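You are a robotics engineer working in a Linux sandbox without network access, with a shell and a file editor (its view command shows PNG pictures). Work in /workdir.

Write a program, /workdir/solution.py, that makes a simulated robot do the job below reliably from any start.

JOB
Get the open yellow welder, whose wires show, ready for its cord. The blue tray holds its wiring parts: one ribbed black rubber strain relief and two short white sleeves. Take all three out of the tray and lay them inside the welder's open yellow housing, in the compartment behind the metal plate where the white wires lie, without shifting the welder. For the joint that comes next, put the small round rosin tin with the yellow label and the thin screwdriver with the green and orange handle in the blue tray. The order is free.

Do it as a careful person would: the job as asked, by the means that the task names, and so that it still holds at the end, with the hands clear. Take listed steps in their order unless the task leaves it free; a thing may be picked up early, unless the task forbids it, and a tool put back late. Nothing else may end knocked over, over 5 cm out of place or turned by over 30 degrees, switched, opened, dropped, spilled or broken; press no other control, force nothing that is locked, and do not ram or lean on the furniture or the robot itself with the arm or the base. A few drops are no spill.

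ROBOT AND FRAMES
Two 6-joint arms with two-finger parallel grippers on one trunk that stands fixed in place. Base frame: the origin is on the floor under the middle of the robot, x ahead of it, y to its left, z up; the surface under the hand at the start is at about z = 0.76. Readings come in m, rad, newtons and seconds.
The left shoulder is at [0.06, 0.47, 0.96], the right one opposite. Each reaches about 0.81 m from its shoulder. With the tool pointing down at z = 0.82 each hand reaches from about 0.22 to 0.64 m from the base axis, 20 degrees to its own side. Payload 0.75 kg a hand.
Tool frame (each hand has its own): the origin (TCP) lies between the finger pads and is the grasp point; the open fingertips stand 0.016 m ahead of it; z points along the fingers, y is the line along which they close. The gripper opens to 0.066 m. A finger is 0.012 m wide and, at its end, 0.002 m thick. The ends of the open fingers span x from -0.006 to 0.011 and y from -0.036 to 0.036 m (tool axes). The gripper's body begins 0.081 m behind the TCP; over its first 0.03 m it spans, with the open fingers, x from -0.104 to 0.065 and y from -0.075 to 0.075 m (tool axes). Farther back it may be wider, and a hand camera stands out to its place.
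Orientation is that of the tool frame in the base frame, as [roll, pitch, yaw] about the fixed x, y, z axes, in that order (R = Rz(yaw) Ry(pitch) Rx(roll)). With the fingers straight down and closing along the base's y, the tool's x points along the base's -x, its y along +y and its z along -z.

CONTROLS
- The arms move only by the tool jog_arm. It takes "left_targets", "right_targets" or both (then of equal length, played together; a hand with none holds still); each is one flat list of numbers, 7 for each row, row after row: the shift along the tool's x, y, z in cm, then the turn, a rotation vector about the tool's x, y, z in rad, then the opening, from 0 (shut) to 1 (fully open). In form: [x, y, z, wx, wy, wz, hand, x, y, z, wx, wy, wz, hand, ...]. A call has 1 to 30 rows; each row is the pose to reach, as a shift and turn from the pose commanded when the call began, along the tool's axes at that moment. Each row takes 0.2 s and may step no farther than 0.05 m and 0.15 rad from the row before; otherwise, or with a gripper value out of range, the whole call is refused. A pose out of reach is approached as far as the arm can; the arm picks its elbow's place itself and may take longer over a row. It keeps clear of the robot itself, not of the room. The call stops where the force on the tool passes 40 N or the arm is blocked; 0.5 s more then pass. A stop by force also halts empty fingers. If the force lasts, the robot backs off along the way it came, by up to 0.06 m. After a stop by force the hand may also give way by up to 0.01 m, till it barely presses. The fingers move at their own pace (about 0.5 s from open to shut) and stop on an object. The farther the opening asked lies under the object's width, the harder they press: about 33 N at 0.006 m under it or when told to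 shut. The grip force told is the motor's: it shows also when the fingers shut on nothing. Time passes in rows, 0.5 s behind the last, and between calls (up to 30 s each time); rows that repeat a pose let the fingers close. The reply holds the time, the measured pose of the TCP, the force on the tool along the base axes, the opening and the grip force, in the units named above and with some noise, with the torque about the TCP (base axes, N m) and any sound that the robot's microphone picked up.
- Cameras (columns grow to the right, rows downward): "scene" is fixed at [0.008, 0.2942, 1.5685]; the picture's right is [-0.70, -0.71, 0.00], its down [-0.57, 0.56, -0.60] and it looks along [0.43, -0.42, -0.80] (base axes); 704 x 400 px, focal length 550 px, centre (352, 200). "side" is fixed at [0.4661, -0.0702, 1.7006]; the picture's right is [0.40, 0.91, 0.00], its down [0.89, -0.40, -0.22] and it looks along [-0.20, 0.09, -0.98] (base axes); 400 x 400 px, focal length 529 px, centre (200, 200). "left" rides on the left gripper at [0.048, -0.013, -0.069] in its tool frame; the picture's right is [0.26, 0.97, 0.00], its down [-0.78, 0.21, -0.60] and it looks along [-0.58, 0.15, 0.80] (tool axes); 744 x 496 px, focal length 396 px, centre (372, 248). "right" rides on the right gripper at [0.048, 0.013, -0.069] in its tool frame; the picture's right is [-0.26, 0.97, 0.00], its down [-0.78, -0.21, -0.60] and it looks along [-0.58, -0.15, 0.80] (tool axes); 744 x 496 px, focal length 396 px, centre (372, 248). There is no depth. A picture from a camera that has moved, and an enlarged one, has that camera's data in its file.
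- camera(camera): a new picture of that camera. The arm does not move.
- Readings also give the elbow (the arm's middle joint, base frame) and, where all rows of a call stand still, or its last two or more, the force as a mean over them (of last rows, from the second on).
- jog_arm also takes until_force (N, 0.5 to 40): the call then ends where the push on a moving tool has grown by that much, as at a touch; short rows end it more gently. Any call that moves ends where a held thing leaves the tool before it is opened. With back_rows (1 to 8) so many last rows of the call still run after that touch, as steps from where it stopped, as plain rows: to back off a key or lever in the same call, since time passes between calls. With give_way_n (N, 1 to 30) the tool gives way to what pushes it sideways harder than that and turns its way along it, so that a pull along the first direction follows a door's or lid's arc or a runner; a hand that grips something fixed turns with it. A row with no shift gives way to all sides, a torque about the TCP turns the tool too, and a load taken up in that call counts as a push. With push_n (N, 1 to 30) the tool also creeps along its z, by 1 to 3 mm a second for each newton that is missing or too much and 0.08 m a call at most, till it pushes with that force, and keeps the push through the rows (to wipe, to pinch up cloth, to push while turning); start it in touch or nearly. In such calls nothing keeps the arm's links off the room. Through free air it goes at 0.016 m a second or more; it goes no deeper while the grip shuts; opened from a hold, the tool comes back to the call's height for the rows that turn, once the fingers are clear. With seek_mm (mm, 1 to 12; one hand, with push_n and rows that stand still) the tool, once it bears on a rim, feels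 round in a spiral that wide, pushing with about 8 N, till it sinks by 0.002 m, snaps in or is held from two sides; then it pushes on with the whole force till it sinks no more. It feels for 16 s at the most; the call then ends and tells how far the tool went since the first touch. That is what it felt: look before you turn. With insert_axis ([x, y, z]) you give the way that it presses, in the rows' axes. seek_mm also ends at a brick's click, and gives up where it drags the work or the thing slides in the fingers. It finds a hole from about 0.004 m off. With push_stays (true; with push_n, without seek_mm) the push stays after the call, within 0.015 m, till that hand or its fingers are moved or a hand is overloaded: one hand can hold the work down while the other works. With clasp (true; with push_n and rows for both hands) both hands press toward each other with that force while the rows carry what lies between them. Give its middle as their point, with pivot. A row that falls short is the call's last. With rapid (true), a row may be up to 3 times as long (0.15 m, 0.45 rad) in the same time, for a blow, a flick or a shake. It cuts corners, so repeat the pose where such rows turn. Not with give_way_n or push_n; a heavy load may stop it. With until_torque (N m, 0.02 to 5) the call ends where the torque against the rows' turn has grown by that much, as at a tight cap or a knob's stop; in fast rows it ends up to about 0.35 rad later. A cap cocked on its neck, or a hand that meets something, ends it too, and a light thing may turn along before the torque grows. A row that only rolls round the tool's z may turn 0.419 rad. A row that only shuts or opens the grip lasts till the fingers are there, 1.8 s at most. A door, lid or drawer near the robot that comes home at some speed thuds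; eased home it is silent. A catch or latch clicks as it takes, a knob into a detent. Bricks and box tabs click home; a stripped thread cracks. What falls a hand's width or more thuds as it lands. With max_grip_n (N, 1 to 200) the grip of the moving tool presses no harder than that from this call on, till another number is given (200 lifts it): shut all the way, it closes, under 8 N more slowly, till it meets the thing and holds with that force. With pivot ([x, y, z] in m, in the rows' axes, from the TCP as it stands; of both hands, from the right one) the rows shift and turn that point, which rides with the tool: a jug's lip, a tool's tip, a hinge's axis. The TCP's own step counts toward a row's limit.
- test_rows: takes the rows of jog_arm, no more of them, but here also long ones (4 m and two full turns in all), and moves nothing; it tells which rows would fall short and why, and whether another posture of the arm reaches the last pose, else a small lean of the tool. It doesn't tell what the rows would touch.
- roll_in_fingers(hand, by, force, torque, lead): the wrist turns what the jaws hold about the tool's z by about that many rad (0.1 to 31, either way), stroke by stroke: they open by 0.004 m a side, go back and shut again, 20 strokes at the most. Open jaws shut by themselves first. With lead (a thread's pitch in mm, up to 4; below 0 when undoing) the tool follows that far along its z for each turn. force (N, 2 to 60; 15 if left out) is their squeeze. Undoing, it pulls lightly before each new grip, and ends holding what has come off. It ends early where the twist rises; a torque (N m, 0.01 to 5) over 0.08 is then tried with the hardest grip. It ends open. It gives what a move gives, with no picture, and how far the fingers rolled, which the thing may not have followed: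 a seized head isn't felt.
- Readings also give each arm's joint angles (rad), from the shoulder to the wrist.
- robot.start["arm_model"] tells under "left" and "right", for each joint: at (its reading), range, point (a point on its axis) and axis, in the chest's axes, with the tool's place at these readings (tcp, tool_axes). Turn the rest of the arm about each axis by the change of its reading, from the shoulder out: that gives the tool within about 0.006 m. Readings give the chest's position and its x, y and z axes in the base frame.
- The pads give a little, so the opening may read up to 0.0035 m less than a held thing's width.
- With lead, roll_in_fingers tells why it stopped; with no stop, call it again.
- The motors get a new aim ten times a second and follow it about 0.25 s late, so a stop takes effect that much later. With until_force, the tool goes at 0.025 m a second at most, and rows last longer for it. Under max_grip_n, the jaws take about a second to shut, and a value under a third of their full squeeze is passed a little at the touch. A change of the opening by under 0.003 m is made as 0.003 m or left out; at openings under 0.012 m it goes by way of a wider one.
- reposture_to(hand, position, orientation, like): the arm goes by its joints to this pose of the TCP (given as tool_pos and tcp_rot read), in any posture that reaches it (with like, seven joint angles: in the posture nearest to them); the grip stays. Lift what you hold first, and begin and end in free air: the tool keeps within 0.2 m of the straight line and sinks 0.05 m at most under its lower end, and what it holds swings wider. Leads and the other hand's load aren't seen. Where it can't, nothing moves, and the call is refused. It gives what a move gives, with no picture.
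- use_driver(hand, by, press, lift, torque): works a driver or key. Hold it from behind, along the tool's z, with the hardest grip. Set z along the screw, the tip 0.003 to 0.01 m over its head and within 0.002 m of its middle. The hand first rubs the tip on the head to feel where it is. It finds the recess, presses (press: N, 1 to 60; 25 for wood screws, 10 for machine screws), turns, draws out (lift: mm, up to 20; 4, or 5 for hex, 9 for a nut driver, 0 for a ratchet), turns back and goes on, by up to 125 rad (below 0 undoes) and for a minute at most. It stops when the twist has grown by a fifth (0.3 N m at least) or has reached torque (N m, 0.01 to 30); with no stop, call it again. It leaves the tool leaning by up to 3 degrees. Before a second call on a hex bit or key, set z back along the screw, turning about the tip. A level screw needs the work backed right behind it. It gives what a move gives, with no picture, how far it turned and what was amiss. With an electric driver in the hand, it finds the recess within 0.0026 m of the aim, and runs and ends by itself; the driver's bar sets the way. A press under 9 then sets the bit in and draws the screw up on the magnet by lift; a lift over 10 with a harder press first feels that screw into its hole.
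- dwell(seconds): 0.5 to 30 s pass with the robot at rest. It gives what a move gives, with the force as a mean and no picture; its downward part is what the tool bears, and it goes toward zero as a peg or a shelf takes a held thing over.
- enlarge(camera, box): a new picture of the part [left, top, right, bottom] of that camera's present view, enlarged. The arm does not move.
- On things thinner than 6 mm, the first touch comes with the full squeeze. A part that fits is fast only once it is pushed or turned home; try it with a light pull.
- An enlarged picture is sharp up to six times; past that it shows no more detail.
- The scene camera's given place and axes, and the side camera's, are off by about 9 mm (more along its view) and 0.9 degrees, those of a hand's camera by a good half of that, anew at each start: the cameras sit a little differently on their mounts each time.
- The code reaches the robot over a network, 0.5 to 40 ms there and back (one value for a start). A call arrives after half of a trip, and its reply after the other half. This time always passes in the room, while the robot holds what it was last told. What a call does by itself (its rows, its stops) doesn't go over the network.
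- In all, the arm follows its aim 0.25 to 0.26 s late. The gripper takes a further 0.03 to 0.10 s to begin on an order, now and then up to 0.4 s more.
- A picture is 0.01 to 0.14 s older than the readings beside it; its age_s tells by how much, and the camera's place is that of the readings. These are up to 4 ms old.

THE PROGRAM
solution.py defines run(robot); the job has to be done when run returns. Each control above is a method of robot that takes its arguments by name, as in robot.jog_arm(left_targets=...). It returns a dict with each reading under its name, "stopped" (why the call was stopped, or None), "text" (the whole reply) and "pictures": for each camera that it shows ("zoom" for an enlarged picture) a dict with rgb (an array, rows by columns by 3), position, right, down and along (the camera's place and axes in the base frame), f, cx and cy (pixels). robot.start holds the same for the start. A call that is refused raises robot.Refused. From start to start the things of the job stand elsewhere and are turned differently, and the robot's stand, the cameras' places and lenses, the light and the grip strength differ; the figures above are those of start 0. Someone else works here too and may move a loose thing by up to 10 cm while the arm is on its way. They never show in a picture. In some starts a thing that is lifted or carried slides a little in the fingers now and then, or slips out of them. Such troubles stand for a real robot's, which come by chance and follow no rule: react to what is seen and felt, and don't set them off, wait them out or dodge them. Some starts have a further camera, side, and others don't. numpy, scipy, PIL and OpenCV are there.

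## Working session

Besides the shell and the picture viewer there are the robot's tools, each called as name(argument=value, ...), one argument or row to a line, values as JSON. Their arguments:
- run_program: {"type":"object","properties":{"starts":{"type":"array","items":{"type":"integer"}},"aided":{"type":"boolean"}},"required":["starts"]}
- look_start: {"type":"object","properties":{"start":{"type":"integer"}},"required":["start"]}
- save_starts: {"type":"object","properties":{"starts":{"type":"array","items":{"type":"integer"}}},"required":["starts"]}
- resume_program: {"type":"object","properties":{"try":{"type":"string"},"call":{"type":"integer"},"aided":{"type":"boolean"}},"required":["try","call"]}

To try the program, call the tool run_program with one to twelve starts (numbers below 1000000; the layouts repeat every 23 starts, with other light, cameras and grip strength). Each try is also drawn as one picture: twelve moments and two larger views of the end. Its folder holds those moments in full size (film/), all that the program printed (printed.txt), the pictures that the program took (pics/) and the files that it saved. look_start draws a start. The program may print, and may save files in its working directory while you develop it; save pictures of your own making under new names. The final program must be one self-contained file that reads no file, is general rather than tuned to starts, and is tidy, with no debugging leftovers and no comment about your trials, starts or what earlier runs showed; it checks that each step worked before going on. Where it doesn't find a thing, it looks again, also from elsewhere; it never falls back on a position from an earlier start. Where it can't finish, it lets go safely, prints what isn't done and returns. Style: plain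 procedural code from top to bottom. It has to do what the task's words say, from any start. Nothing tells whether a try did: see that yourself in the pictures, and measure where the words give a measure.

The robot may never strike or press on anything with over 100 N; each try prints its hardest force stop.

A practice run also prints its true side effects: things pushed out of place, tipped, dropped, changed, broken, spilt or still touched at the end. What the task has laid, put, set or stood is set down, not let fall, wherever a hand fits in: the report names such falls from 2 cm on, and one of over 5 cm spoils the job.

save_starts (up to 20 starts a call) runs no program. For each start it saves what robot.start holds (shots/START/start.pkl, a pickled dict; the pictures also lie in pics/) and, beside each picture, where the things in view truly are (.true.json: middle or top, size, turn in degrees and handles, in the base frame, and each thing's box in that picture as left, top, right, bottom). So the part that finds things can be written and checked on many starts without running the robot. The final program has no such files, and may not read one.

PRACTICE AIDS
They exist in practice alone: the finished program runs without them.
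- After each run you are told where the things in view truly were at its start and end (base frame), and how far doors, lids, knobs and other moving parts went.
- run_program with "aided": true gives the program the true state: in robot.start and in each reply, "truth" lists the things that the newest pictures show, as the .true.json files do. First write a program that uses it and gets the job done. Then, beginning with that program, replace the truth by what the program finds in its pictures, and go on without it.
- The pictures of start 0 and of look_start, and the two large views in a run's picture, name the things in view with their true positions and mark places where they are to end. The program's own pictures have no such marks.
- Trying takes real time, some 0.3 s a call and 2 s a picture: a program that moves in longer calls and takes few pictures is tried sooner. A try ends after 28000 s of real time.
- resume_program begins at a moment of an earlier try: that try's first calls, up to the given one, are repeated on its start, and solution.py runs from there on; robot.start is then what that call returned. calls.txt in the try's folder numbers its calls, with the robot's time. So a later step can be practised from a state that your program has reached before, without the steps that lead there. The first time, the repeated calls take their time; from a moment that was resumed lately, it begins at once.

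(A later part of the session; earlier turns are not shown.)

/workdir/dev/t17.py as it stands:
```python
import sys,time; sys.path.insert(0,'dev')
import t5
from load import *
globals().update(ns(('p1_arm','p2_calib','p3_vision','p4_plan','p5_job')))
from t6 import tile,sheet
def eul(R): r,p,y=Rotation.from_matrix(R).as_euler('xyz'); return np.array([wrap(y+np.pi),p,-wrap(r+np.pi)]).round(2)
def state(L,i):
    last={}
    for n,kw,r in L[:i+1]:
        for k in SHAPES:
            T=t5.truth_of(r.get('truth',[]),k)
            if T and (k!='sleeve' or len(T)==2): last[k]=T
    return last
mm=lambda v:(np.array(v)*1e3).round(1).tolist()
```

```bash
cd /workdir && cat src/p2_calib.py; cat dev/dbg.py dev/trace.py dev/x3c.py dev/x3d.py
```

```text
# ---------------------------------------------------------------- pictures

def eye_pose(arm, q, mount):
    """Place and axes of a hand's camera, and their derivative (turn, shift) by joints and mount."""
    p, R, J = forward(arm, q)
    place = p + R @ (arm['eye'] + mount[:3])
    by_joints = np.vstack([J[3:], J[:3] + np.cross(J[3:].T, place - p).T])
    by_mount = np.block([[np.zeros((3, 3)), R], [R, np.zeros((3, 3))]])
    return place, R @ rot(mount[3:]) @ arm['eye_axes'], by_joints, by_mount


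def finger_points(gap, lengths):
    """Corners of both fingers' sections at these lengths back from the tips: [finger, length, corner, xyz]."""
    back = np.asarray(lengths, float)[:, None]
    wide = np.where([0, 0, 1, 1], 0.0057 + 0.19 * back, -0.0057 - 0.36 * back)
    across = gap / 2 + np.where([0, 1, 1, 0], 0.0026 + 0.47 * np.minimum(back, 0.054), 0.1 * back)
    return np.array([np.stack([wide, side * across, 0 * wide - back], -1) for side in (-1, 1)])


def update_view(view):
    """Sets a hand picture's camera pose and its mask of pixels that the fingers leave free."""
    arm = view['arm']
    q = view['motors'] + arm['offsets']
    view['place'], view['axes'], _, _ = eye_pose(arm, q, arm['mount'])
    view['p'], view['R'], _ = forward(arm, q)
    free = np.full(view['rgb'].shape[:2], 255, np.uint8)
    for finger in finger_points(view['gap'], [0.0, 0.054, 0.066]):
        outline = project(view, view['p'] + finger.reshape(-1, 3) @ view['R'].T)
        cv2.fillConvexPoly(free, cv2.convexHull(outline.round().astype(np.int32)), 0)
    margin = 9 if arm['mount'].any() else 41
    view['free'] = cv2.erode(free, np.ones((margin, margin), np.uint8))
    return view


def snap(robot, arm):
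    picture = robot.camera(camera=arm['hand'])['pictures'][arm['hand']]
    R = picture_axes(picture) @ arm['eye_axes'].T
    motors = inverse(arm, picture['position'] - R @ arm['eye'] + arm['lift'] * UP, R, arm['motors'])
    K = np.array([[picture['f'], 0, picture['cx'] - 0.5], [0, picture['f'], picture['cy'] - 0.5], [0, 0, 1]])
    return update_view({'arm': arm, 'rgb': picture['rgb'], 'K': K, 'gap': arm['gap'],
                        'motors': arm['motors'] if motors is None else motors})


def project(view, points):
    seen = (np.asarray(points) - view['place']) @ view['axes'] @ view['K'].T
    return seen[..., :2] / np.maximum(seen[..., 2:], 1e-3)


def unproject(view, pixels, z):
    """Where the rays through these pixels meet the level z."""
    pixels = np.asarray(pixels, float)
    rays = np.concatenate([pixels, np.ones_like(pixels[..., :1])], -1) @ (view['axes'] @ np.linalg.inv(view['K'])).T
    return view['place'] + rays * (z - view['place'][2]) / np.minimum(rays[..., 2:], -1e-3)


def from_above(view, image, corner, cell, shape, z):
    """The image as a map of the level z, with rows along x and columns along y, and its mask of seen cells."""
    origin = np.r_[corner[:2], z] - view['place']
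    H = view['K'] @ view['axes'].T @ np.c_[[0, cell, 0], [cell, 0, 0], origin]
    flags = cv2.WARP_INVERSE_MAP
    seen = cv2.warpPerspective(view['free'], H, shape[::-1], flags=flags | cv2.INTER_NEAREST) > 0
    seen &= H[2, 0] * np.arange(shape[1]) + H[2, 1] * np.arange(shape[0])[:, None] + H[2, 2] > 0.02
    return cv2.warpPerspective(image, H, shape[::-1], flags=flags | cv2.INTER_LINEAR), seen


def viewing_pose(arm, target, distance, yaw, outward=0.0, sideways=0.0):
    """Tool pose that shows the target ahead of the fingers, leaning outward as far as the reach needs."""
    sight = arm['eye_axes'] @ unit([0.0, -0.3, 1.0])
    away = unit((target - arm['points'][1]) * [1, 1, 0])
    for lean in np.arange(outward, 0.9, 0.09):
        R = rot(np.cross(away, UP) * lean + away * sideways) @ pointing_down(yaw)
        p = target - R @ (arm['eye'] + distance * sight)
        if posture(arm, p, R) is not None:
            return p, R
    return None


# ---------------------------------------------------------------- self-calibration

def table_features(view):
    """SIFT features of the picture as seen from above: places on the table, pixels, descriptors."""
    cell, z = 0.0007, TABLE + 0.01
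    corner = unproject(view, [view['K'][0, 2], 170], z)[:2] - 0.315
    grey = cv2.GaussianBlur(cv2.cvtColor(view['rgb'], cv2.COLOR_RGB2GRAY).astype(np.float32), (0, 0), 0.7)
    above, seen = from_above(view, 255 * (grey / 255) ** 0.65, corner, cell, (900, 900), z)
    above, sift = above.astype(np.uint8), cv2.SIFT_create(nfeatures=2500, contrastThreshold=0.01)
    found = sift.detect(above, cv2.erode(seen.astype(np.uint8), np.ones((13, 13), np.uint8)))
    spots = list({spot.pt: spot for spot in found if spot.size < 14}.values())
    for spot in spots:
        spot.angle = 0
    spots, descriptors = sift.compute(above, spots)
    places = np.array([[*(corner + cell * np.array(spot.pt[::-1])), z] for spot in spots]).reshape(-1, 3)
    return places, project(view, places), descriptors


def feature_tracks(views):
    """Features that several pictures share, as arrays: picture number, point number, pixel."""
    features = [table_features(view) for view in views]
    parent = {}

    def root(key):
        while parent.setdefault(key, key) != key:
            key = parent[key]
        return key

    for i, (places_i, pixels_i, looks_i) in enumerate(features):
        for j, (places_j, pixels_j, looks_j) in enumerate(features[:i]):
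            if min(len(places_i), len(places_j)) < 20:
                continue
            near = np.abs(places_i[:, None, 0] - places_j[:, 0]) < 0.06
            near &= np.abs(places_i[:, None, 1] - places_j[:, 1]) < 0.06
            pairs = cv2.BFMatcher().knnMatch(looks_i, looks_j, 2, mask=near.astype(np.uint8))
            pairs = np.array([(m[0].queryIdx, m[0].trainIdx) for m in pairs
                              if len(m) == 2 and m[0].distance < 0.75 * m[1].distance])
            if len(pairs) < 15:
                continue
            _, agree = cv2.findEssentialMat(pixels_i[pairs[:, 0]], pixels_j[pairs[:, 1]], views[i]['K'],
                                            cv2.RANSAC, 0.999, 1.2)
            if agree is not None and agree.sum() >= 12:
                for a, b in pairs[agree[:, 0] > 0]:
                    parent[root((i, a))] = root((j, b))
    groups = {}
    for key in list(parent):
        groups.setdefault(root(key), []).append(key)
    tracks = [group for group in groups.values() if len({i for i, _ in group}) == len(group)]
    sightings = [(i, n, *features[i][1][k]) for n, track in enumerate(tracks) for i, k in track]
    sightings = np.array(sightings).reshape(-1, 4)
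    return sightings[:, 0].astype(int), sightings[:, 1].astype(int), sightings[:, 2:]


def sum_by(index, values, count):
    total = np.zeros((count,) + values.shape[1:])
    np.add.at(total, index, values)
    return total


def calibrate(arms, views):
    """Bundle adjustment of both arms' joint offsets and camera mounts. True if it rests on enough points."""
    which, point, pixels = feature_tracks(views)
    if len(which) < 100:
        return False
    n, count = len(views), point.max() + 1
    places = np.array([unproject(views[i], pixel, TABLE + 0.01) for i, pixel in zip(which, pixels)])
    X = sum_by(point, places, count) / np.bincount(point)[:, None]
    K = np.array([view['K'] for view in views])[which]
    # Unknowns: offsets and mount of each arm, the table's height, each picture's rounding of the joints.
    spread = np.r_[np.tile([0.01, 0.015, 0.015, 0.04, 0.04, 0.08] + [0.004] * 3 + [0.007] * 3, 2),
                   0.002, [0.0005] * 6 * n]
    x = np.zeros(len(spread))
    for round_ in range(36):
        G, eyes, axes = np.zeros((n, 6, len(x))), np.zeros((n, 3)), np.zeros((n, 3, 3))
        for i, view in enumerate(views):
            a, own = 12 * (view['arm'] is arms[1]), slice(25 + 6 * i, 31 + 6 * i)
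            eyes[i], axes[i], by_joints, by_mount = eye_pose(view['arm'], view['motors'] + x[a:a + 6] + x[own],
                                                             x[a + 6:a + 12])
            G[i, :, a:a + 6], G[i, :, a + 6:a + 12], G[i, :, own], G[i, 5, 24] = by_joints, by_mount, by_joints, 1
        rays = X[point] - eyes[which] - x[24] * UP
        P = np.einsum('nij,nkj->nik', K, axes[which])
        seen = np.einsum('nij,nj->ni', P, rays)
        miss = seen[:, :2] / seen[:, 2:] - pixels
        by_point = (P[:, :2] - (miss + pixels)[:, :, None] * P[:, 2:]) / seen[:, 2:, None]
        by_eye = np.concatenate([np.cross(by_point, rays[:, None]), -by_point], 2)
        weight = 4 / (1 + (miss ** 2).sum(1) / max(0.6, 25 * 0.75 ** round_) ** 2)
        H_point = sum_by(point, np.einsum('n,nai,naj->nij', weight, by_point, by_point), count) + 1e3 * np.eye(3)
        g_point = sum_by(point, np.einsum('n,nai,na->ni', weight, by_point, miss), count)
        if round_ >= 12:
            # Most points lie on the table top: those close to it are drawn onto it.
            height, width = X[:, 2] - TABLE, max(0.001, 0.006 * 0.85 ** (round_ - 12))
            pull = 1 / width ** 2 / (1 + (height / width) ** 2) ** 2
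            H_point[:, 2, 2] += pull
            g_point[:, 2] += pull * height
        H_eye = sum_by(which, np.einsum('n,nai,naj->nij', weight, by_eye, by_eye), n)
        g_eye = sum_by(which, np.einsum('n,nai,na->ni', weight, by_eye, miss), n).ravel()
        cross = np.zeros((count, n, 6, 3))
        cross[point, which] = np.einsum('n,nai,naj->nij', weight, by_eye, by_point)
        cross, inverted = cross.reshape(count, 6 * n, 3), np.linalg.inv(H_point)
        reduced = -np.tensordot(cross @ inverted, cross, ([0, 2], [0, 2]))
        for i in range(n):
            reduced[6 * i:6 * i + 6, 6 * i:6 * i + 6] += H_eye[i]
        G = G.reshape(6 * n, -1)
        gradient = G.T @ (g_eye - np.einsum('pij,pj->i', cross @ inverted, g_point)) + x / spread ** 2
        change = -np.linalg.solve(G.T @ reduced @ G + np.diag(spread ** -2.0), gradient)
        X -= np.einsum('pij,pj->pi', inverted, g_point + np.einsum('pij,i->pj', cross, G @ change))
        x += change
    for a, arm in zip((0, 12), arms):
        arm['offsets'], arm['mount'] = x[a:a + 6].copy(), x[a + 6:a + 12].copy()
        arm['points'], arm['tip'] = arm['points'] + x[24] * UP, arm['tip'] + x[24] * UP
        arm['lift'] += x[24]
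        arm['p'], arm['R'], _ = forward(arm, arm['motors'] + arm['offsets'])
    for view in views:
        update_view(view)
    good = np.bincount(which, np.linalg.norm(miss, axis=1) < 1.2, minlength=n)
    DEBUG.update(x=x, good=good, X=X, miss=miss, cov=np.linalg.inv(G.T @ reduced @ G + np.diag(spread ** -2.0)))
    return all(sum(g >= 15 for g, view in zip(good, views) if view['arm'] is arm) >= 5 for arm in arms)


def survey(robot, arm, turn=0.0):
    """Pictures of the table from many wrist postures, for the calibration and for finding the things."""
    views = []
    for x, y, distance, yaw, outward, sideways in [
            (0.42, 0.22, 0.36, 55, -15, 0), (0.44, 0.12, 0.25, 30, 10, 22), (0.42, 0.05, 0.36, -10, -10, -10),
            (0.46, 0.07, 0.22, -25, 25, -5), (0.41, 0.10, 0.22, -60, -12, 15), (0.46, 0.00, 0.30, -85, 5, -22),
            (0.43, 0.07, 0.23, -120, 20, 15), (0.44, 0.16, 0.33, -150, -15, 0)]:
        side = arm['side']
        pose = viewing_pose(arm, np.array([x, side * y, TABLE]), distance, side * np.radians(yaw) + turn,
                            np.radians(outward), side * np.radians(sideways))
        if pose is not None and move(robot, arm, [pose], step=0.04):
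            views.append(snap(robot, arm))
    park(robot, arm)
    return views


import pickle, time, traceback
np.set_printoptions(precision=4, suppress=True, linewidth=220)
DEBUG = {}
LOG = []; SPY = []; LAST = {}
class Spy:
    def __init__(s, robot):
        SPY.append(s); s.r = robot; s.start = robot.start; s.Refused = robot.Refused; s.truth = robot.start.get('truth'); LOG.append(('start', {}, robot.start))
    def __getattr__(s, name):
        f = getattr(s.r, name)
        def call(**kw):
            out = f(**kw); LOG.append((name, kw, out))
            if 'truth' in out:
                s.truth = out['truth']
                for t in s.truth:
                    if t['name'] in ('parts tray', 'open welder'):
                        v = np.r_[np.array(t['centre'])[:2] * 1e3, t['yaw']]; o = LAST.setdefault(t['name'], v)
                        if np.abs(v - o).max() > 1.1: print('   ## call', len(LOG) - 1, t['name'], 'moved', (v - o).round().tolist()); LAST[t['name']] = v
            if name == 'jog_arm':
                extra = [x[:110] for x in out['text'].split('\n') if not x.startswith(('left_', 'right_', 'chest', 'time', 'left joints', 'right joints', 'stops so far'))]
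                if extra: print('!! call', len(LOG) - 1, extra)
            return out
        return call
def true_thing(robot, name, k=0):
    return [x for x in robot.truth if x['name'] == name][k]
_run = run
import builtins
TRACE = []
def print(*a): TRACE.append(' '.join(map(str, a)))
def run(robot):
    try: _run(Spy(robot))
    except Exception: print(traceback.format_exc()); builtins.print(traceback.format_exc()[-600:])
    finally:
        open('trace.txt', 'w').write('\n'.join(TRACE) + '\n')
        builtins.print('\n'.join(x[:150] for x in TRACE if not x.startswith('[') or 'FAILED' in x or 'LOST' in x)[-700:])
        pickle.dump((LOG, DEBUG), open('log.pkl', 'wb'))


# ---- development tracing
def mm(x): return (np.array(x)*1e3).round(1).tolist()
NAMES={'tray':'parts tray','welder':'open welder','tin':'rosin tin','screwdriver':'small screwdriver','sleeve':'insulating sleeve','strain relief':'spare strain relief'}
def _truth(kind):
    out=[]
    for t in (SPY[0].truth or []):
        if t['name']==NAMES[kind]:
            p=np.array(t['centre']); y=np.radians(t['yaw'])
            if kind=='welder': y+=np.pi/2; p=p+rot([0,0,y])@[0.027,-0.0275,0]
            if kind in('welder','tray'): p[2]=TABLE
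            if kind=='tin': p[2]-=0.01
            out.append(thing_at(kind,p,y))
    return out
def _err(f):
    T=_truth(f['kind'])
    s=f"{f['kind'][:6]} m{f.get('match',0):.2f}"
    if not T: return s+f" at{mm(f['p'])}"
    t=min(T,key=lambda t:np.linalg.norm(t['p']-f['p'])); per=SHAPES[f['kind']]['period']
    return s+f" e{mm(f['p']-t['p'])} {np.degrees(wrap(f['yaw']-t['yaw'],per or 1e-9)):.0f}"
def _eul(R): r,p,y=Rotation.from_matrix(R).as_euler('xyz'); return np.array([wrap(y+np.pi),p,-wrap(r+np.pi)]).round(2).tolist()
def _wrap(name,after):
    f=globals()[name]
    def g(*a,**k):
        r=f(*a,**k); s=after(r,*a,**k)
        if s: print(f'[{len(LOG)-1}]',name,s)
        return r
    globals()[name]=g
def _keep(v,*a): DEBUG.setdefault('snaps',[]).append((len(LOG)-1,{k:x for k,x in v.items() if k!='colours'}))
_wrap('snap',_keep)
_wrap('calibrate',lambda r,arms,views:(DEBUG.update(arms=arms),f"{r} {len(views)} min good {DEBUG['good'].min():.0f}")[1])
_wrap('track',lambda r,world,kind,*a:(DEBUG.update(world=world),f"{r} "+(_err(world[kind]) if kind in world else kind))[1])
for _n in ('parts_in_tray','parts_in_housing','parts_on_table'): _wrap(_n,lambda r,views,world,*a:' | '.join(_err(p)+(' IN' if in_compartment(world,p['p']) else '') for p in r) or 'none')
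_wrap('hover',lambda r,robot,arm,p,R,h:f"{r} {mm(arm['p']-np.r_[p[:2],h])} R{_eul(R)} dR{np.degrees(rotvec(R.T@arm['R'])).round(1).tolist()} gap {arm['gap']}")
_wrap('lower',lambda r,robot,arm,p,**k:f"{mm(arm['p']-p)} gap {arm['gap']}")
_wrap('push',lambda r,robot,arm,world,plan:f"{plan['thing']['kind']} cost {plan['cost']:.0f} way {mm(plan['way'])} "+('ok' if r else 'FAILED'))
_wrap('pick_up',lambda r,robot,arm,world,g,*a:f"{g['thing']['kind']} {g['sort']} {g['cost']:.0f} "+(f"centre {mm(r['centre'])} gap {arm['gap']}" if r else 'FAILED'))
_wrap('plan_compartment',lambda r,arm,held,world,*a:f"cost {r['cost']:.1f} at {mm(to_local(world['welder'],r['p']+r['R']@held['centre']))}" if 'p' in r else 'inf')
_wrap('plan_tray',lambda r,arm,held,world,*a:f"cost {r['cost']:.1f} at {mm(to_local(world['tray'],r['p']+r['R']@held['centre']))}")
_wrap('set_down',lambda r,robot,arm,world,held,plan,*a:(f"{mm(to_local(world['welder' if r['kind'] in PARTS else 'tray'],r['p']))}" if r else 'LOST'))
_fit=fit
def fit(thing,views,*a,**k):
    r=_fit(thing,views,*a,**k)
    import sys
    if sys._getframe(1).f_code.co_name=='still_there': print(f'[{len(LOG)-1}]   hover fit',_err(r),'moved',mm(r['p']-thing['p']),'seen',round(r['seen'],2))
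    return r

def _truth_all():
    return {(t['name'],i):np.array(t['centre']) for n in NAMES.values() for i,t in enumerate([t for t in SPY[0].truth or [] if t['name']==n])}

# ---- practice only: own drops and awkward places
RNG=[]; DROPS={}
_hover=hover
def hover(robot,arm,p,R,h):
    import sys
    f=sys._getframe(1)
    if f.f_code.co_name=='set_down' and holds_something(arm):
        kind=f.f_locals['held']['kind']
        if DROPS.get(kind):
            s=DROPS[kind].pop(0)
            Rm=arm['R']@rot(rotvec(arm['R'].T@R)*s); pm=np.r_[(arm['p']+(p-arm['p'])*s)[:2],h+0.012]
            travel(robot,arm,pm,Rm,h+0.012)
            arm['gap_asked']=min(arm['gap']+0.01,FULL_GAP); play(robot,arm,[arm['command']]*4); arm['gap_asked']=0; play(robot,arm,[arm['command']]*4)
            print('   DROP',kind,round(s,2),len(LOG)-1)
    return _hover(robot,arm,p,R,h)
_lay=lay_parts
def lay_parts(robot,arms,world):
    rng=np.random.default_rng(int(abs(robot.start['left_wrist_force'][0]*1000+robot.start['left_tool_pos'][2]*1e4)))
    if MODE=='drop':
        DROPS.update({'sleeve':list(rng.uniform(0.25,0.9,2)),'strain relief':[rng.uniform(0.25,0.9)],'tin':[rng.uniform(0.2,0.95)],'screwdriver':[rng.uniform(0.3,1)]})
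    else:
        arm=arms[0]; goal=np.array([rng.choice([0.055,0.058,0.06]),rng.choice([-1,1])*rng.choice([0.005,0.016,0.022,0.028])])
        for axis in (1,0):
            views=inspect(robot,arms,world,0,0.24); parts=parts_in_tray(views,world)
            part=max([p for p in parts if p['kind']=='sleeve'],key=lambda p:abs(to_local(world['tray'],p['p'])[0]))
            loc=to_local(world['tray'],part['p']); d=np.zeros(3); d[axis]=(goal*[np.sign(loc[0]),1])[axis]-loc[axis]
            if abs(d[axis])>0.004: push(robot,arm,world,plan_push(arm,part,world,[p for p in parts if p is not part],axes_of(world['tray'])@d))
        print('   CORNER',mm(goal),[mm(to_local(_truth('tray')[0],s['p'])) for s in _truth('sleeve')],len(LOG)-1); world['tried']=[]
    return _lay(robot,arms,world)
MODE='corner'

# ---- practice only: own drops and awkward places
RNG=[]; DROPS={}
_hover=hover
def hover(robot,arm,p,R,h):
    import sys
    f=sys._getframe(1)
    if f.f_code.co_name=='set_down' and holds_something(arm):
        kind=f.f_locals['held']['kind']
        if DROPS.get(kind):
            s=DROPS[kind].pop(0)
            Rm=arm['R']@rot(rotvec(arm['R'].T@R)*s); pm=np.r_[(arm['p']+(p-arm['p'])*s)[:2],h+0.012]
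            travel(robot,arm,pm,Rm,h+0.012)
            arm['gap_asked']=min(arm['gap']+0.01,FULL_GAP); play(robot,arm,[arm['command']]*4); arm['gap_asked']=0; play(robot,arm,[arm['command']]*4)
            print('   DROP',kind,round(s,2),len(LOG)-1)
    return _hover(robot,arm,p,R,h)
_lay=lay_parts
def lay_parts(robot,arms,world):
    rng=np.random.default_rng(int(abs(robot.start['left_wrist_force'][0]*1000+robot.start['left_tool_pos'][2]*1e4)))
    if MODE=='drop':
        DROPS.update({'sleeve':list(rng.uniform(0.25,0.9,2)),'strain relief':[rng.uniform(0.25,0.9)],'tin':[rng.uniform(0.2,0.95)],'screwdriver':[rng.uniform(0.3,1)]})
    else:
        arm=arms[0]; goal=np.array([rng.choice([0.055,0.058,0.06]),rng.choice([-1,1])*rng.choice([0.005,0.016,0.022,0.028])])
        for axis in (1,0):
            views=inspect(robot,arms,world,0,0.24); parts=parts_in_tray(views,world)
            part=max([p for p in parts if p['kind']=='sleeve'],key=lambda p:abs(to_local(world['tray'],p['p'])[0]))
            loc=to_local(world['tray'],part['p']); d=np.zeros(3); d[axis]=(goal*[np.sign(loc[0]),1])[axis]-loc[axis]
            if abs(d[axis])>0.004: push(robot,arm,world,plan_push(arm,part,world,[p for p in parts if p is not part],axes_of(world['tray'])@d))
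        print('   CORNER',mm(goal),[mm(to_local(_truth('tray')[0],s['p'])) for s in _truth('sleeve')],len(LOG)-1); world['tried']=[]
    return _lay(robot,arms,world)
MODE='drop'
```

```bash
cd /workdir && ls runs | tail -30 && ls runs/026_start10 && cat dev/sum.py dev/story.py && python dev/story.py 027_start21 150 310 | cut -c1-190
```

```text
021_start3
022_start3
023_start1
023_start5
023_start6
023_start7
023_start8
023_start9
024_start8
025_start1
025_start7
025_start8
025_start9
026_start10
026_start11
026_start12
026_start13
026_start14
026_start15
026_start16
026_start17
026_start18
026_start19
027_start20
027_start21
027_start22
027_start23
027_start24
027_start25
028_start12
calls.txt
film
film.png
log.pkl
pics
printed.txt
solution.py
trace.txt
"""summary of aided runs: final places, jumps"""
import sys; sys.path.insert(0,'dev')
import t5,glob,os
from load import *
globals().update(ns(('p1_arm','p2_calib','p3_vision','p4_plan','p5_job')))
for d in sorted(sum([glob.glob(f'runs/{a}*') for a in sys.argv[1:]],[]),key=lambda d:(d[5:8],int(d.split('start')[1]))):
    run=os.path.basename(d); L,D=log(run); last={}; first={}
    for n,kw,r in L:
        for k in ('tray','welder','tin','screwdriver','strain relief','sleeve'):
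            T=t5.truth_of(r.get('truth',[]),k)
            if T and (k!='sleeve' or len(T)==2): last[k]=T; first.setdefault(k,T)
    W,Tr=last['welder'][0],last['tray'][0]; mm=lambda v:(np.array(v)*1e3).round().astype(int).tolist()
    tr=open(d+'/trace.txt').read()
    print(run,len(L),'W',mm(W['p']-first['welder'][0]['p'])[:2],round(np.degrees(wrap(W['yaw']-first['welder'][0]['yaw']))),'T',mm(Tr['p']-first['tray'][0]['p'])[:2],
      'R',mm(to_local(W,last['strain relief'][0]['p'])),'S',[mm(to_local(W,s['p'])) for s in last['sleeve']],'tin',mm(to_local(Tr,last['tin'][0]['p'])),'sd',mm(to_local(Tr,last['screwdriver'][0]['p'])),'F',tr.count('FAILED'),'L',tr.count('LOST'),tr.strip().split('\n')[-1][:60])
"""compact story of a run: actions with true places (welder / tray frame)"""
exec(open('dev/t17.py').read())
import re
run=sys.argv[1]; lo=int(sys.argv[2]) if len(sys.argv)>2 else 0; hi=int(sys.argv[3]) if len(sys.argv)>3 else 9999
L,D=log(run); c=0
def places(c,kinds):
    T=state(L,c); o=[]
    for k in kinds:
        for t in T.get(k,[]):
            f='tray' if in_tray({'tray':T['tray'][0]},t['p'],-0.01) or k not in PARTS else 'welder'
            o.append(f"{k[:3]}:{f[0]}{np.round(to_local(T[f][0],t['p'])*1e3).astype(int).tolist()}{np.degrees(wrap(t['yaw']-T[f][0]['yaw'],SHAPES[k]['period'] or 7)):.0f}".replace(' ',''))
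    return ' '.join(o)
for l in open(f'runs/{run}/trace.txt'):
    l=l.strip(); m=re.match(r'\[(\d+)\]',l)
    if m: c=int(m.group(1))
    if not lo<=c<=hi: continue
    if 'parts_in_housing' in l: print(l[:150].replace('parts_in_','').replace(', ',','),'\n      TRUE',places(c,PARTS))
    elif re.search(r'parts_in_tray (s)|parts_on_table s|pick_up|push|set_down|DROP|CORNER|moved \[.*\]$|!!|plan_|False|Done|Not',l) and 'hover fit' not in l: print(l[:150].replace('parts_in_','').replace(', ',','))
    elif re.search('track True (tin|screwd)',l): print(l.replace(', ',','),places(c,['tin' if 'tin' in l else 'screwdriver']))
## call 162 parts tray moved [0.0,-4.0,-1.0]
[166] pick_up sleeve across 18 FAILED
[174] tray sleeve m0.84 e[-0.5,1.1,0.3] -1 | sleeve m0.78 e[-0.8,0.7,0.3] 1 | sleeve m0.72 e[-2.1,-6.0,0.3] 1
[174] housing none 
      TRUE sle:t[-28,34,6]-9 sle:t[-9,31,6]36 str:w[-69,-42,7]-16
## call 186 parts tray moved [2.0,-2.0,0.0]
## call 188 parts tray moved [2.0,-1.0,1.0]
[192] pick_up sleeve across 16 FAILED
[200] tray sleeve m0.86 e[0.7,0.5,0.3] -0 | sleeve m0.78 e[-0.1,0.8,0.3] 0 | sleeve m0.54 e[-2.2,-8.8,0.3] -4
[200] housing none 
      TRUE sle:t[-27,31,6]-9 sle:t[-6,26,6]37 str:w[-64,-42,7]-24
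## call 211 parts tray moved [1.0,-2.0,0.0]
## call 213 parts tray moved [0.0,-2.0,0.0]
[217] pick_up sleeve across 11 FAILED
[225] tray sleeve m0.86 e[-0.2,1.0,0.3] 2 | sleeve m0.83 e[-0.6,1.3,0.3] 1 | sleeve m0.59 e[-2.5,-7.3,0.3] -5
[225] housing none 
      TRUE sle:t[-27,32,6]-9 sle:t[-7,27,6]37 str:w[-65,-42,7]-24
## call 237 parts tray moved [1.0,-2.0,1.0]
## call 240 parts tray moved [-1.0,12.0,1.0]
[244] pick_up sleeve ends 19 FAILED
[253] tray sleeve m0.82 e[0.1,1.1,0.3] -1 | sleeve m0.79 e[-0.1,0.9,0.3] -0
[253] housing none 
      TRUE sle:t[-24,32,6]-8 sle:t[-7,28,6]37 str:w[-66,-42,7]-25
[259] pick_up sleeve ends 19 FAILED
[268] tray sleeve m0.82 e[0.1,0.7,0.3] -0 | sleeve m0.79 e[-0.1,1.0,0.3] -0
[268] housing none 
      TRUE sle:t[-24,32,6]-8 sle:t[-7,28,6]37 str:w[-66,-42,7]-25
## call 279 parts tray moved [-7.0,-5.0,-2.0]
## call 280 parts tray moved [-6.0,-5.0,-1.0]
[283] push sleeve cost 22 way [-17.9,-14.4,0.0] ok
[291] tray sleeve m0.87 e[0.7,0.9,0.3] -1 | sleeve m0.85 e[-0.1,1.5,0.3] 0 | sleeve m0.52 e[-2.6,-10.0,0.3] -6
[291] housing none 
      TRUE sle:t[-24,32,6]-8 sle:t[-4,24,6]37 str:w[-66,-42,7]-25
## call 302 parts tray moved [1.0,-2.0,0.0]
## call 305 parts tray moved [2.0,-5.0,-1.0]
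[307] pick_up sleeve across 8 centre [0.9,0.0,1.1] gap 0.0032
[307] plan_compartment cost 6.9 at [-15.0,2.0,24.2]
```

View /workdir/start0/pics/000_side.png

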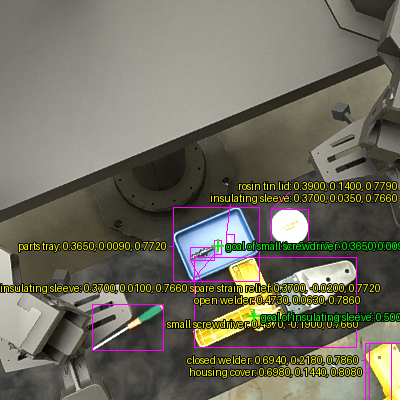

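```bash
cd /workdir && awk -F'[][]' '$2>=140 && $2<=245' runs/027_start21/trace.txt | cut -c1-170 | head -60; cat dev/t19.py | head -30; cat dev/t17.py
```

```text
[141] set_down LOST
[149] track True tray m0.96 e[0.0, 1.3, 0.0] 0
[149] track True welder m0.62 e[-0.2, 2.8, 0.0] 1
[149] parts_in_tray sleeve m0.82 e[0.4, 0.6, 0.3] -1 | sleeve m0.76 e[-0.5, 0.1, 0.3] 0 | sleeve m0.69 e[-1.6, -6.9, 0.3] 0
[149] parts_in_housing none
[153] hover True [0.2, 0.6, 4.1] R[-0.7, 0.5, -0.0] dR[0.0, 0.4, 0.3] gap 0.0171
[154]   hover fit sleeve m0.74 e[0.6, 0.9, 0.3] -1 moved [0.2, 0.3, 0.0] seen 1.0
[160] lower [2.3, -1.8, 3.7] gap 0.0171
[166] pick_up sleeve across 18 FAILED
[174] track True tray m0.96 e[-0.2, 1.5, 0.0] 1
[174] track True welder m0.64 e[-0.2, 2.8, 0.0] 1
[174] parts_in_tray sleeve m0.84 e[-0.5, 1.1, 0.3] -1 | sleeve m0.78 e[-0.8, 0.7, 0.3] 1 | sleeve m0.72 e[-2.1, -6.0, 0.3] 1
[174] parts_in_housing none
[178] hover True [-0.2, 1.1, 3.7] R[-0.72, 0.5, -0.0] dR[-0.2, 0.5, 0.1] gap 0.0171
[179]   hover fit sleeve m0.74 e[-0.5, 1.6, 0.3] -1 moved [0.0, 0.5, 0.0] seen 1.0
   ## call 186 parts tray moved [2.0, -2.0, 0.0]
[186] lower [1.1, -2.6, 4.5] gap 0.0171
   ## call 188 parts tray moved [2.0, -1.0, 1.0]
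[192] pick_up sleeve across 16 FAILED
[200] track True tray m0.96 e[-0.5, 1.5, 0.0] 0
[200] track True welder m0.64 e[0.2, 2.5, 0.0] 0
[200] parts_in_tray sleeve m0.86 e[0.7, 0.5, 0.3] -0 | sleeve m0.78 e[-0.1, 0.8, 0.3] 0 | sleeve m0.54 e[-2.2, -8.8, 0.3] -4
[200] parts_in_housing none
[204] hover True [0.1, -0.3, 4.9] R[-0.68, 0.5, -0.0] dR[-0.0, 0.6, 0.0] gap 0.0171
[205]   hover fit sleeve m0.91 e[0.7, 1.0, 0.3] 2 moved [0.0, 0.5, 0.0] seen 1.0
[211] lower [1.6, -1.5, 6.0] gap 0.0171
[217] pick_up sleeve across 11 FAILED
[225] track True tray m0.96 e[0.0, 1.8, 0.0] 1
[225] track True welder m0.65 e[0.5, 2.5, 0.0] 1
[225] parts_in_tray sleeve m0.86 e[-0.2, 1.0, 0.3] 2 | sleeve m0.83 e[-0.6, 1.3, 0.3] 1 | sleeve m0.59 e[-2.5, -7.3, 0.3] -5
[225] parts_in_housing none
[230] hover True [0.0, -0.4, 6.8] R[3.01, -0.25, -0.0] dR[0.0, -0.3, 0.1] gap 0.0329
[231]   hover fit sleeve m0.59 e[-1.1, 1.6, 0.3] 1 moved [-0.5, 0.4, 0.0] seen 1.0
[238] lower [1.2, -2.8, 6.9] gap 0.0329
[244] pick_up sleeve ends 19 FAILED
   ## call 305 parts tray moved [2.0, -5.0, -1.0]
exec(open('dev/t17.py').read())
run=sys.argv[1]; lo,hi=int(sys.argv[2]),int(sys.argv[3]); kind=sys.argv[4] if len(sys.argv)>4 else 'tray'
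L,D=log(run); W=D['world'][kind]; tiles=[]
for i,v in D['snaps']:
    if lo<=i<=hi:
        c=project(v,to_world(W,[-0.03 if kind=='welder' else 0,0,0.01])); 
        if not(30<c[0]<710 and 20<c[1]<470): continue
        size=420; h=140; Z=size/2/h
        M=np.array([[Z,0,size/2-Z*c[0]],[0,Z,size/2-Z*c[1]]]); t=cv2.warpAffine(v['rgb'],M,(size,size),flags=cv2.INTER_CUBIC)
        cv2.putText(t,str(i),(4,16),0,0.5,(255,0,0),1); tiles.append(t)
print(len(tiles)); sheet(tiles[:9],3)
import sys,time; sys.path.insert(0,'dev')
import t5
from load import *
globals().update(ns(('p1_arm','p2_calib','p3_vision','p4_plan','p5_job')))
from t6 import tile,sheet
def eul(R): r,p,y=Rotation.from_matrix(R).as_euler('xyz'); return np.array([wrap(y+np.pi),p,-wrap(r+np.pi)]).round(2)
def state(L,i):
    last={}
    for n,kw,r in L[:i+1]:
        for k in SHAPES:
            T=t5.truth_of(r.get('truth',[]),k)
            if T and (k!='sleeve' or len(T)==2): last[k]=T
    return last
mm=lambda v:(np.array(v)*1e3).round(1).tolist()
```

```bash
cd /workdir && python dev/t19.py 027_start21 142 206 tray
```

```text
11
```

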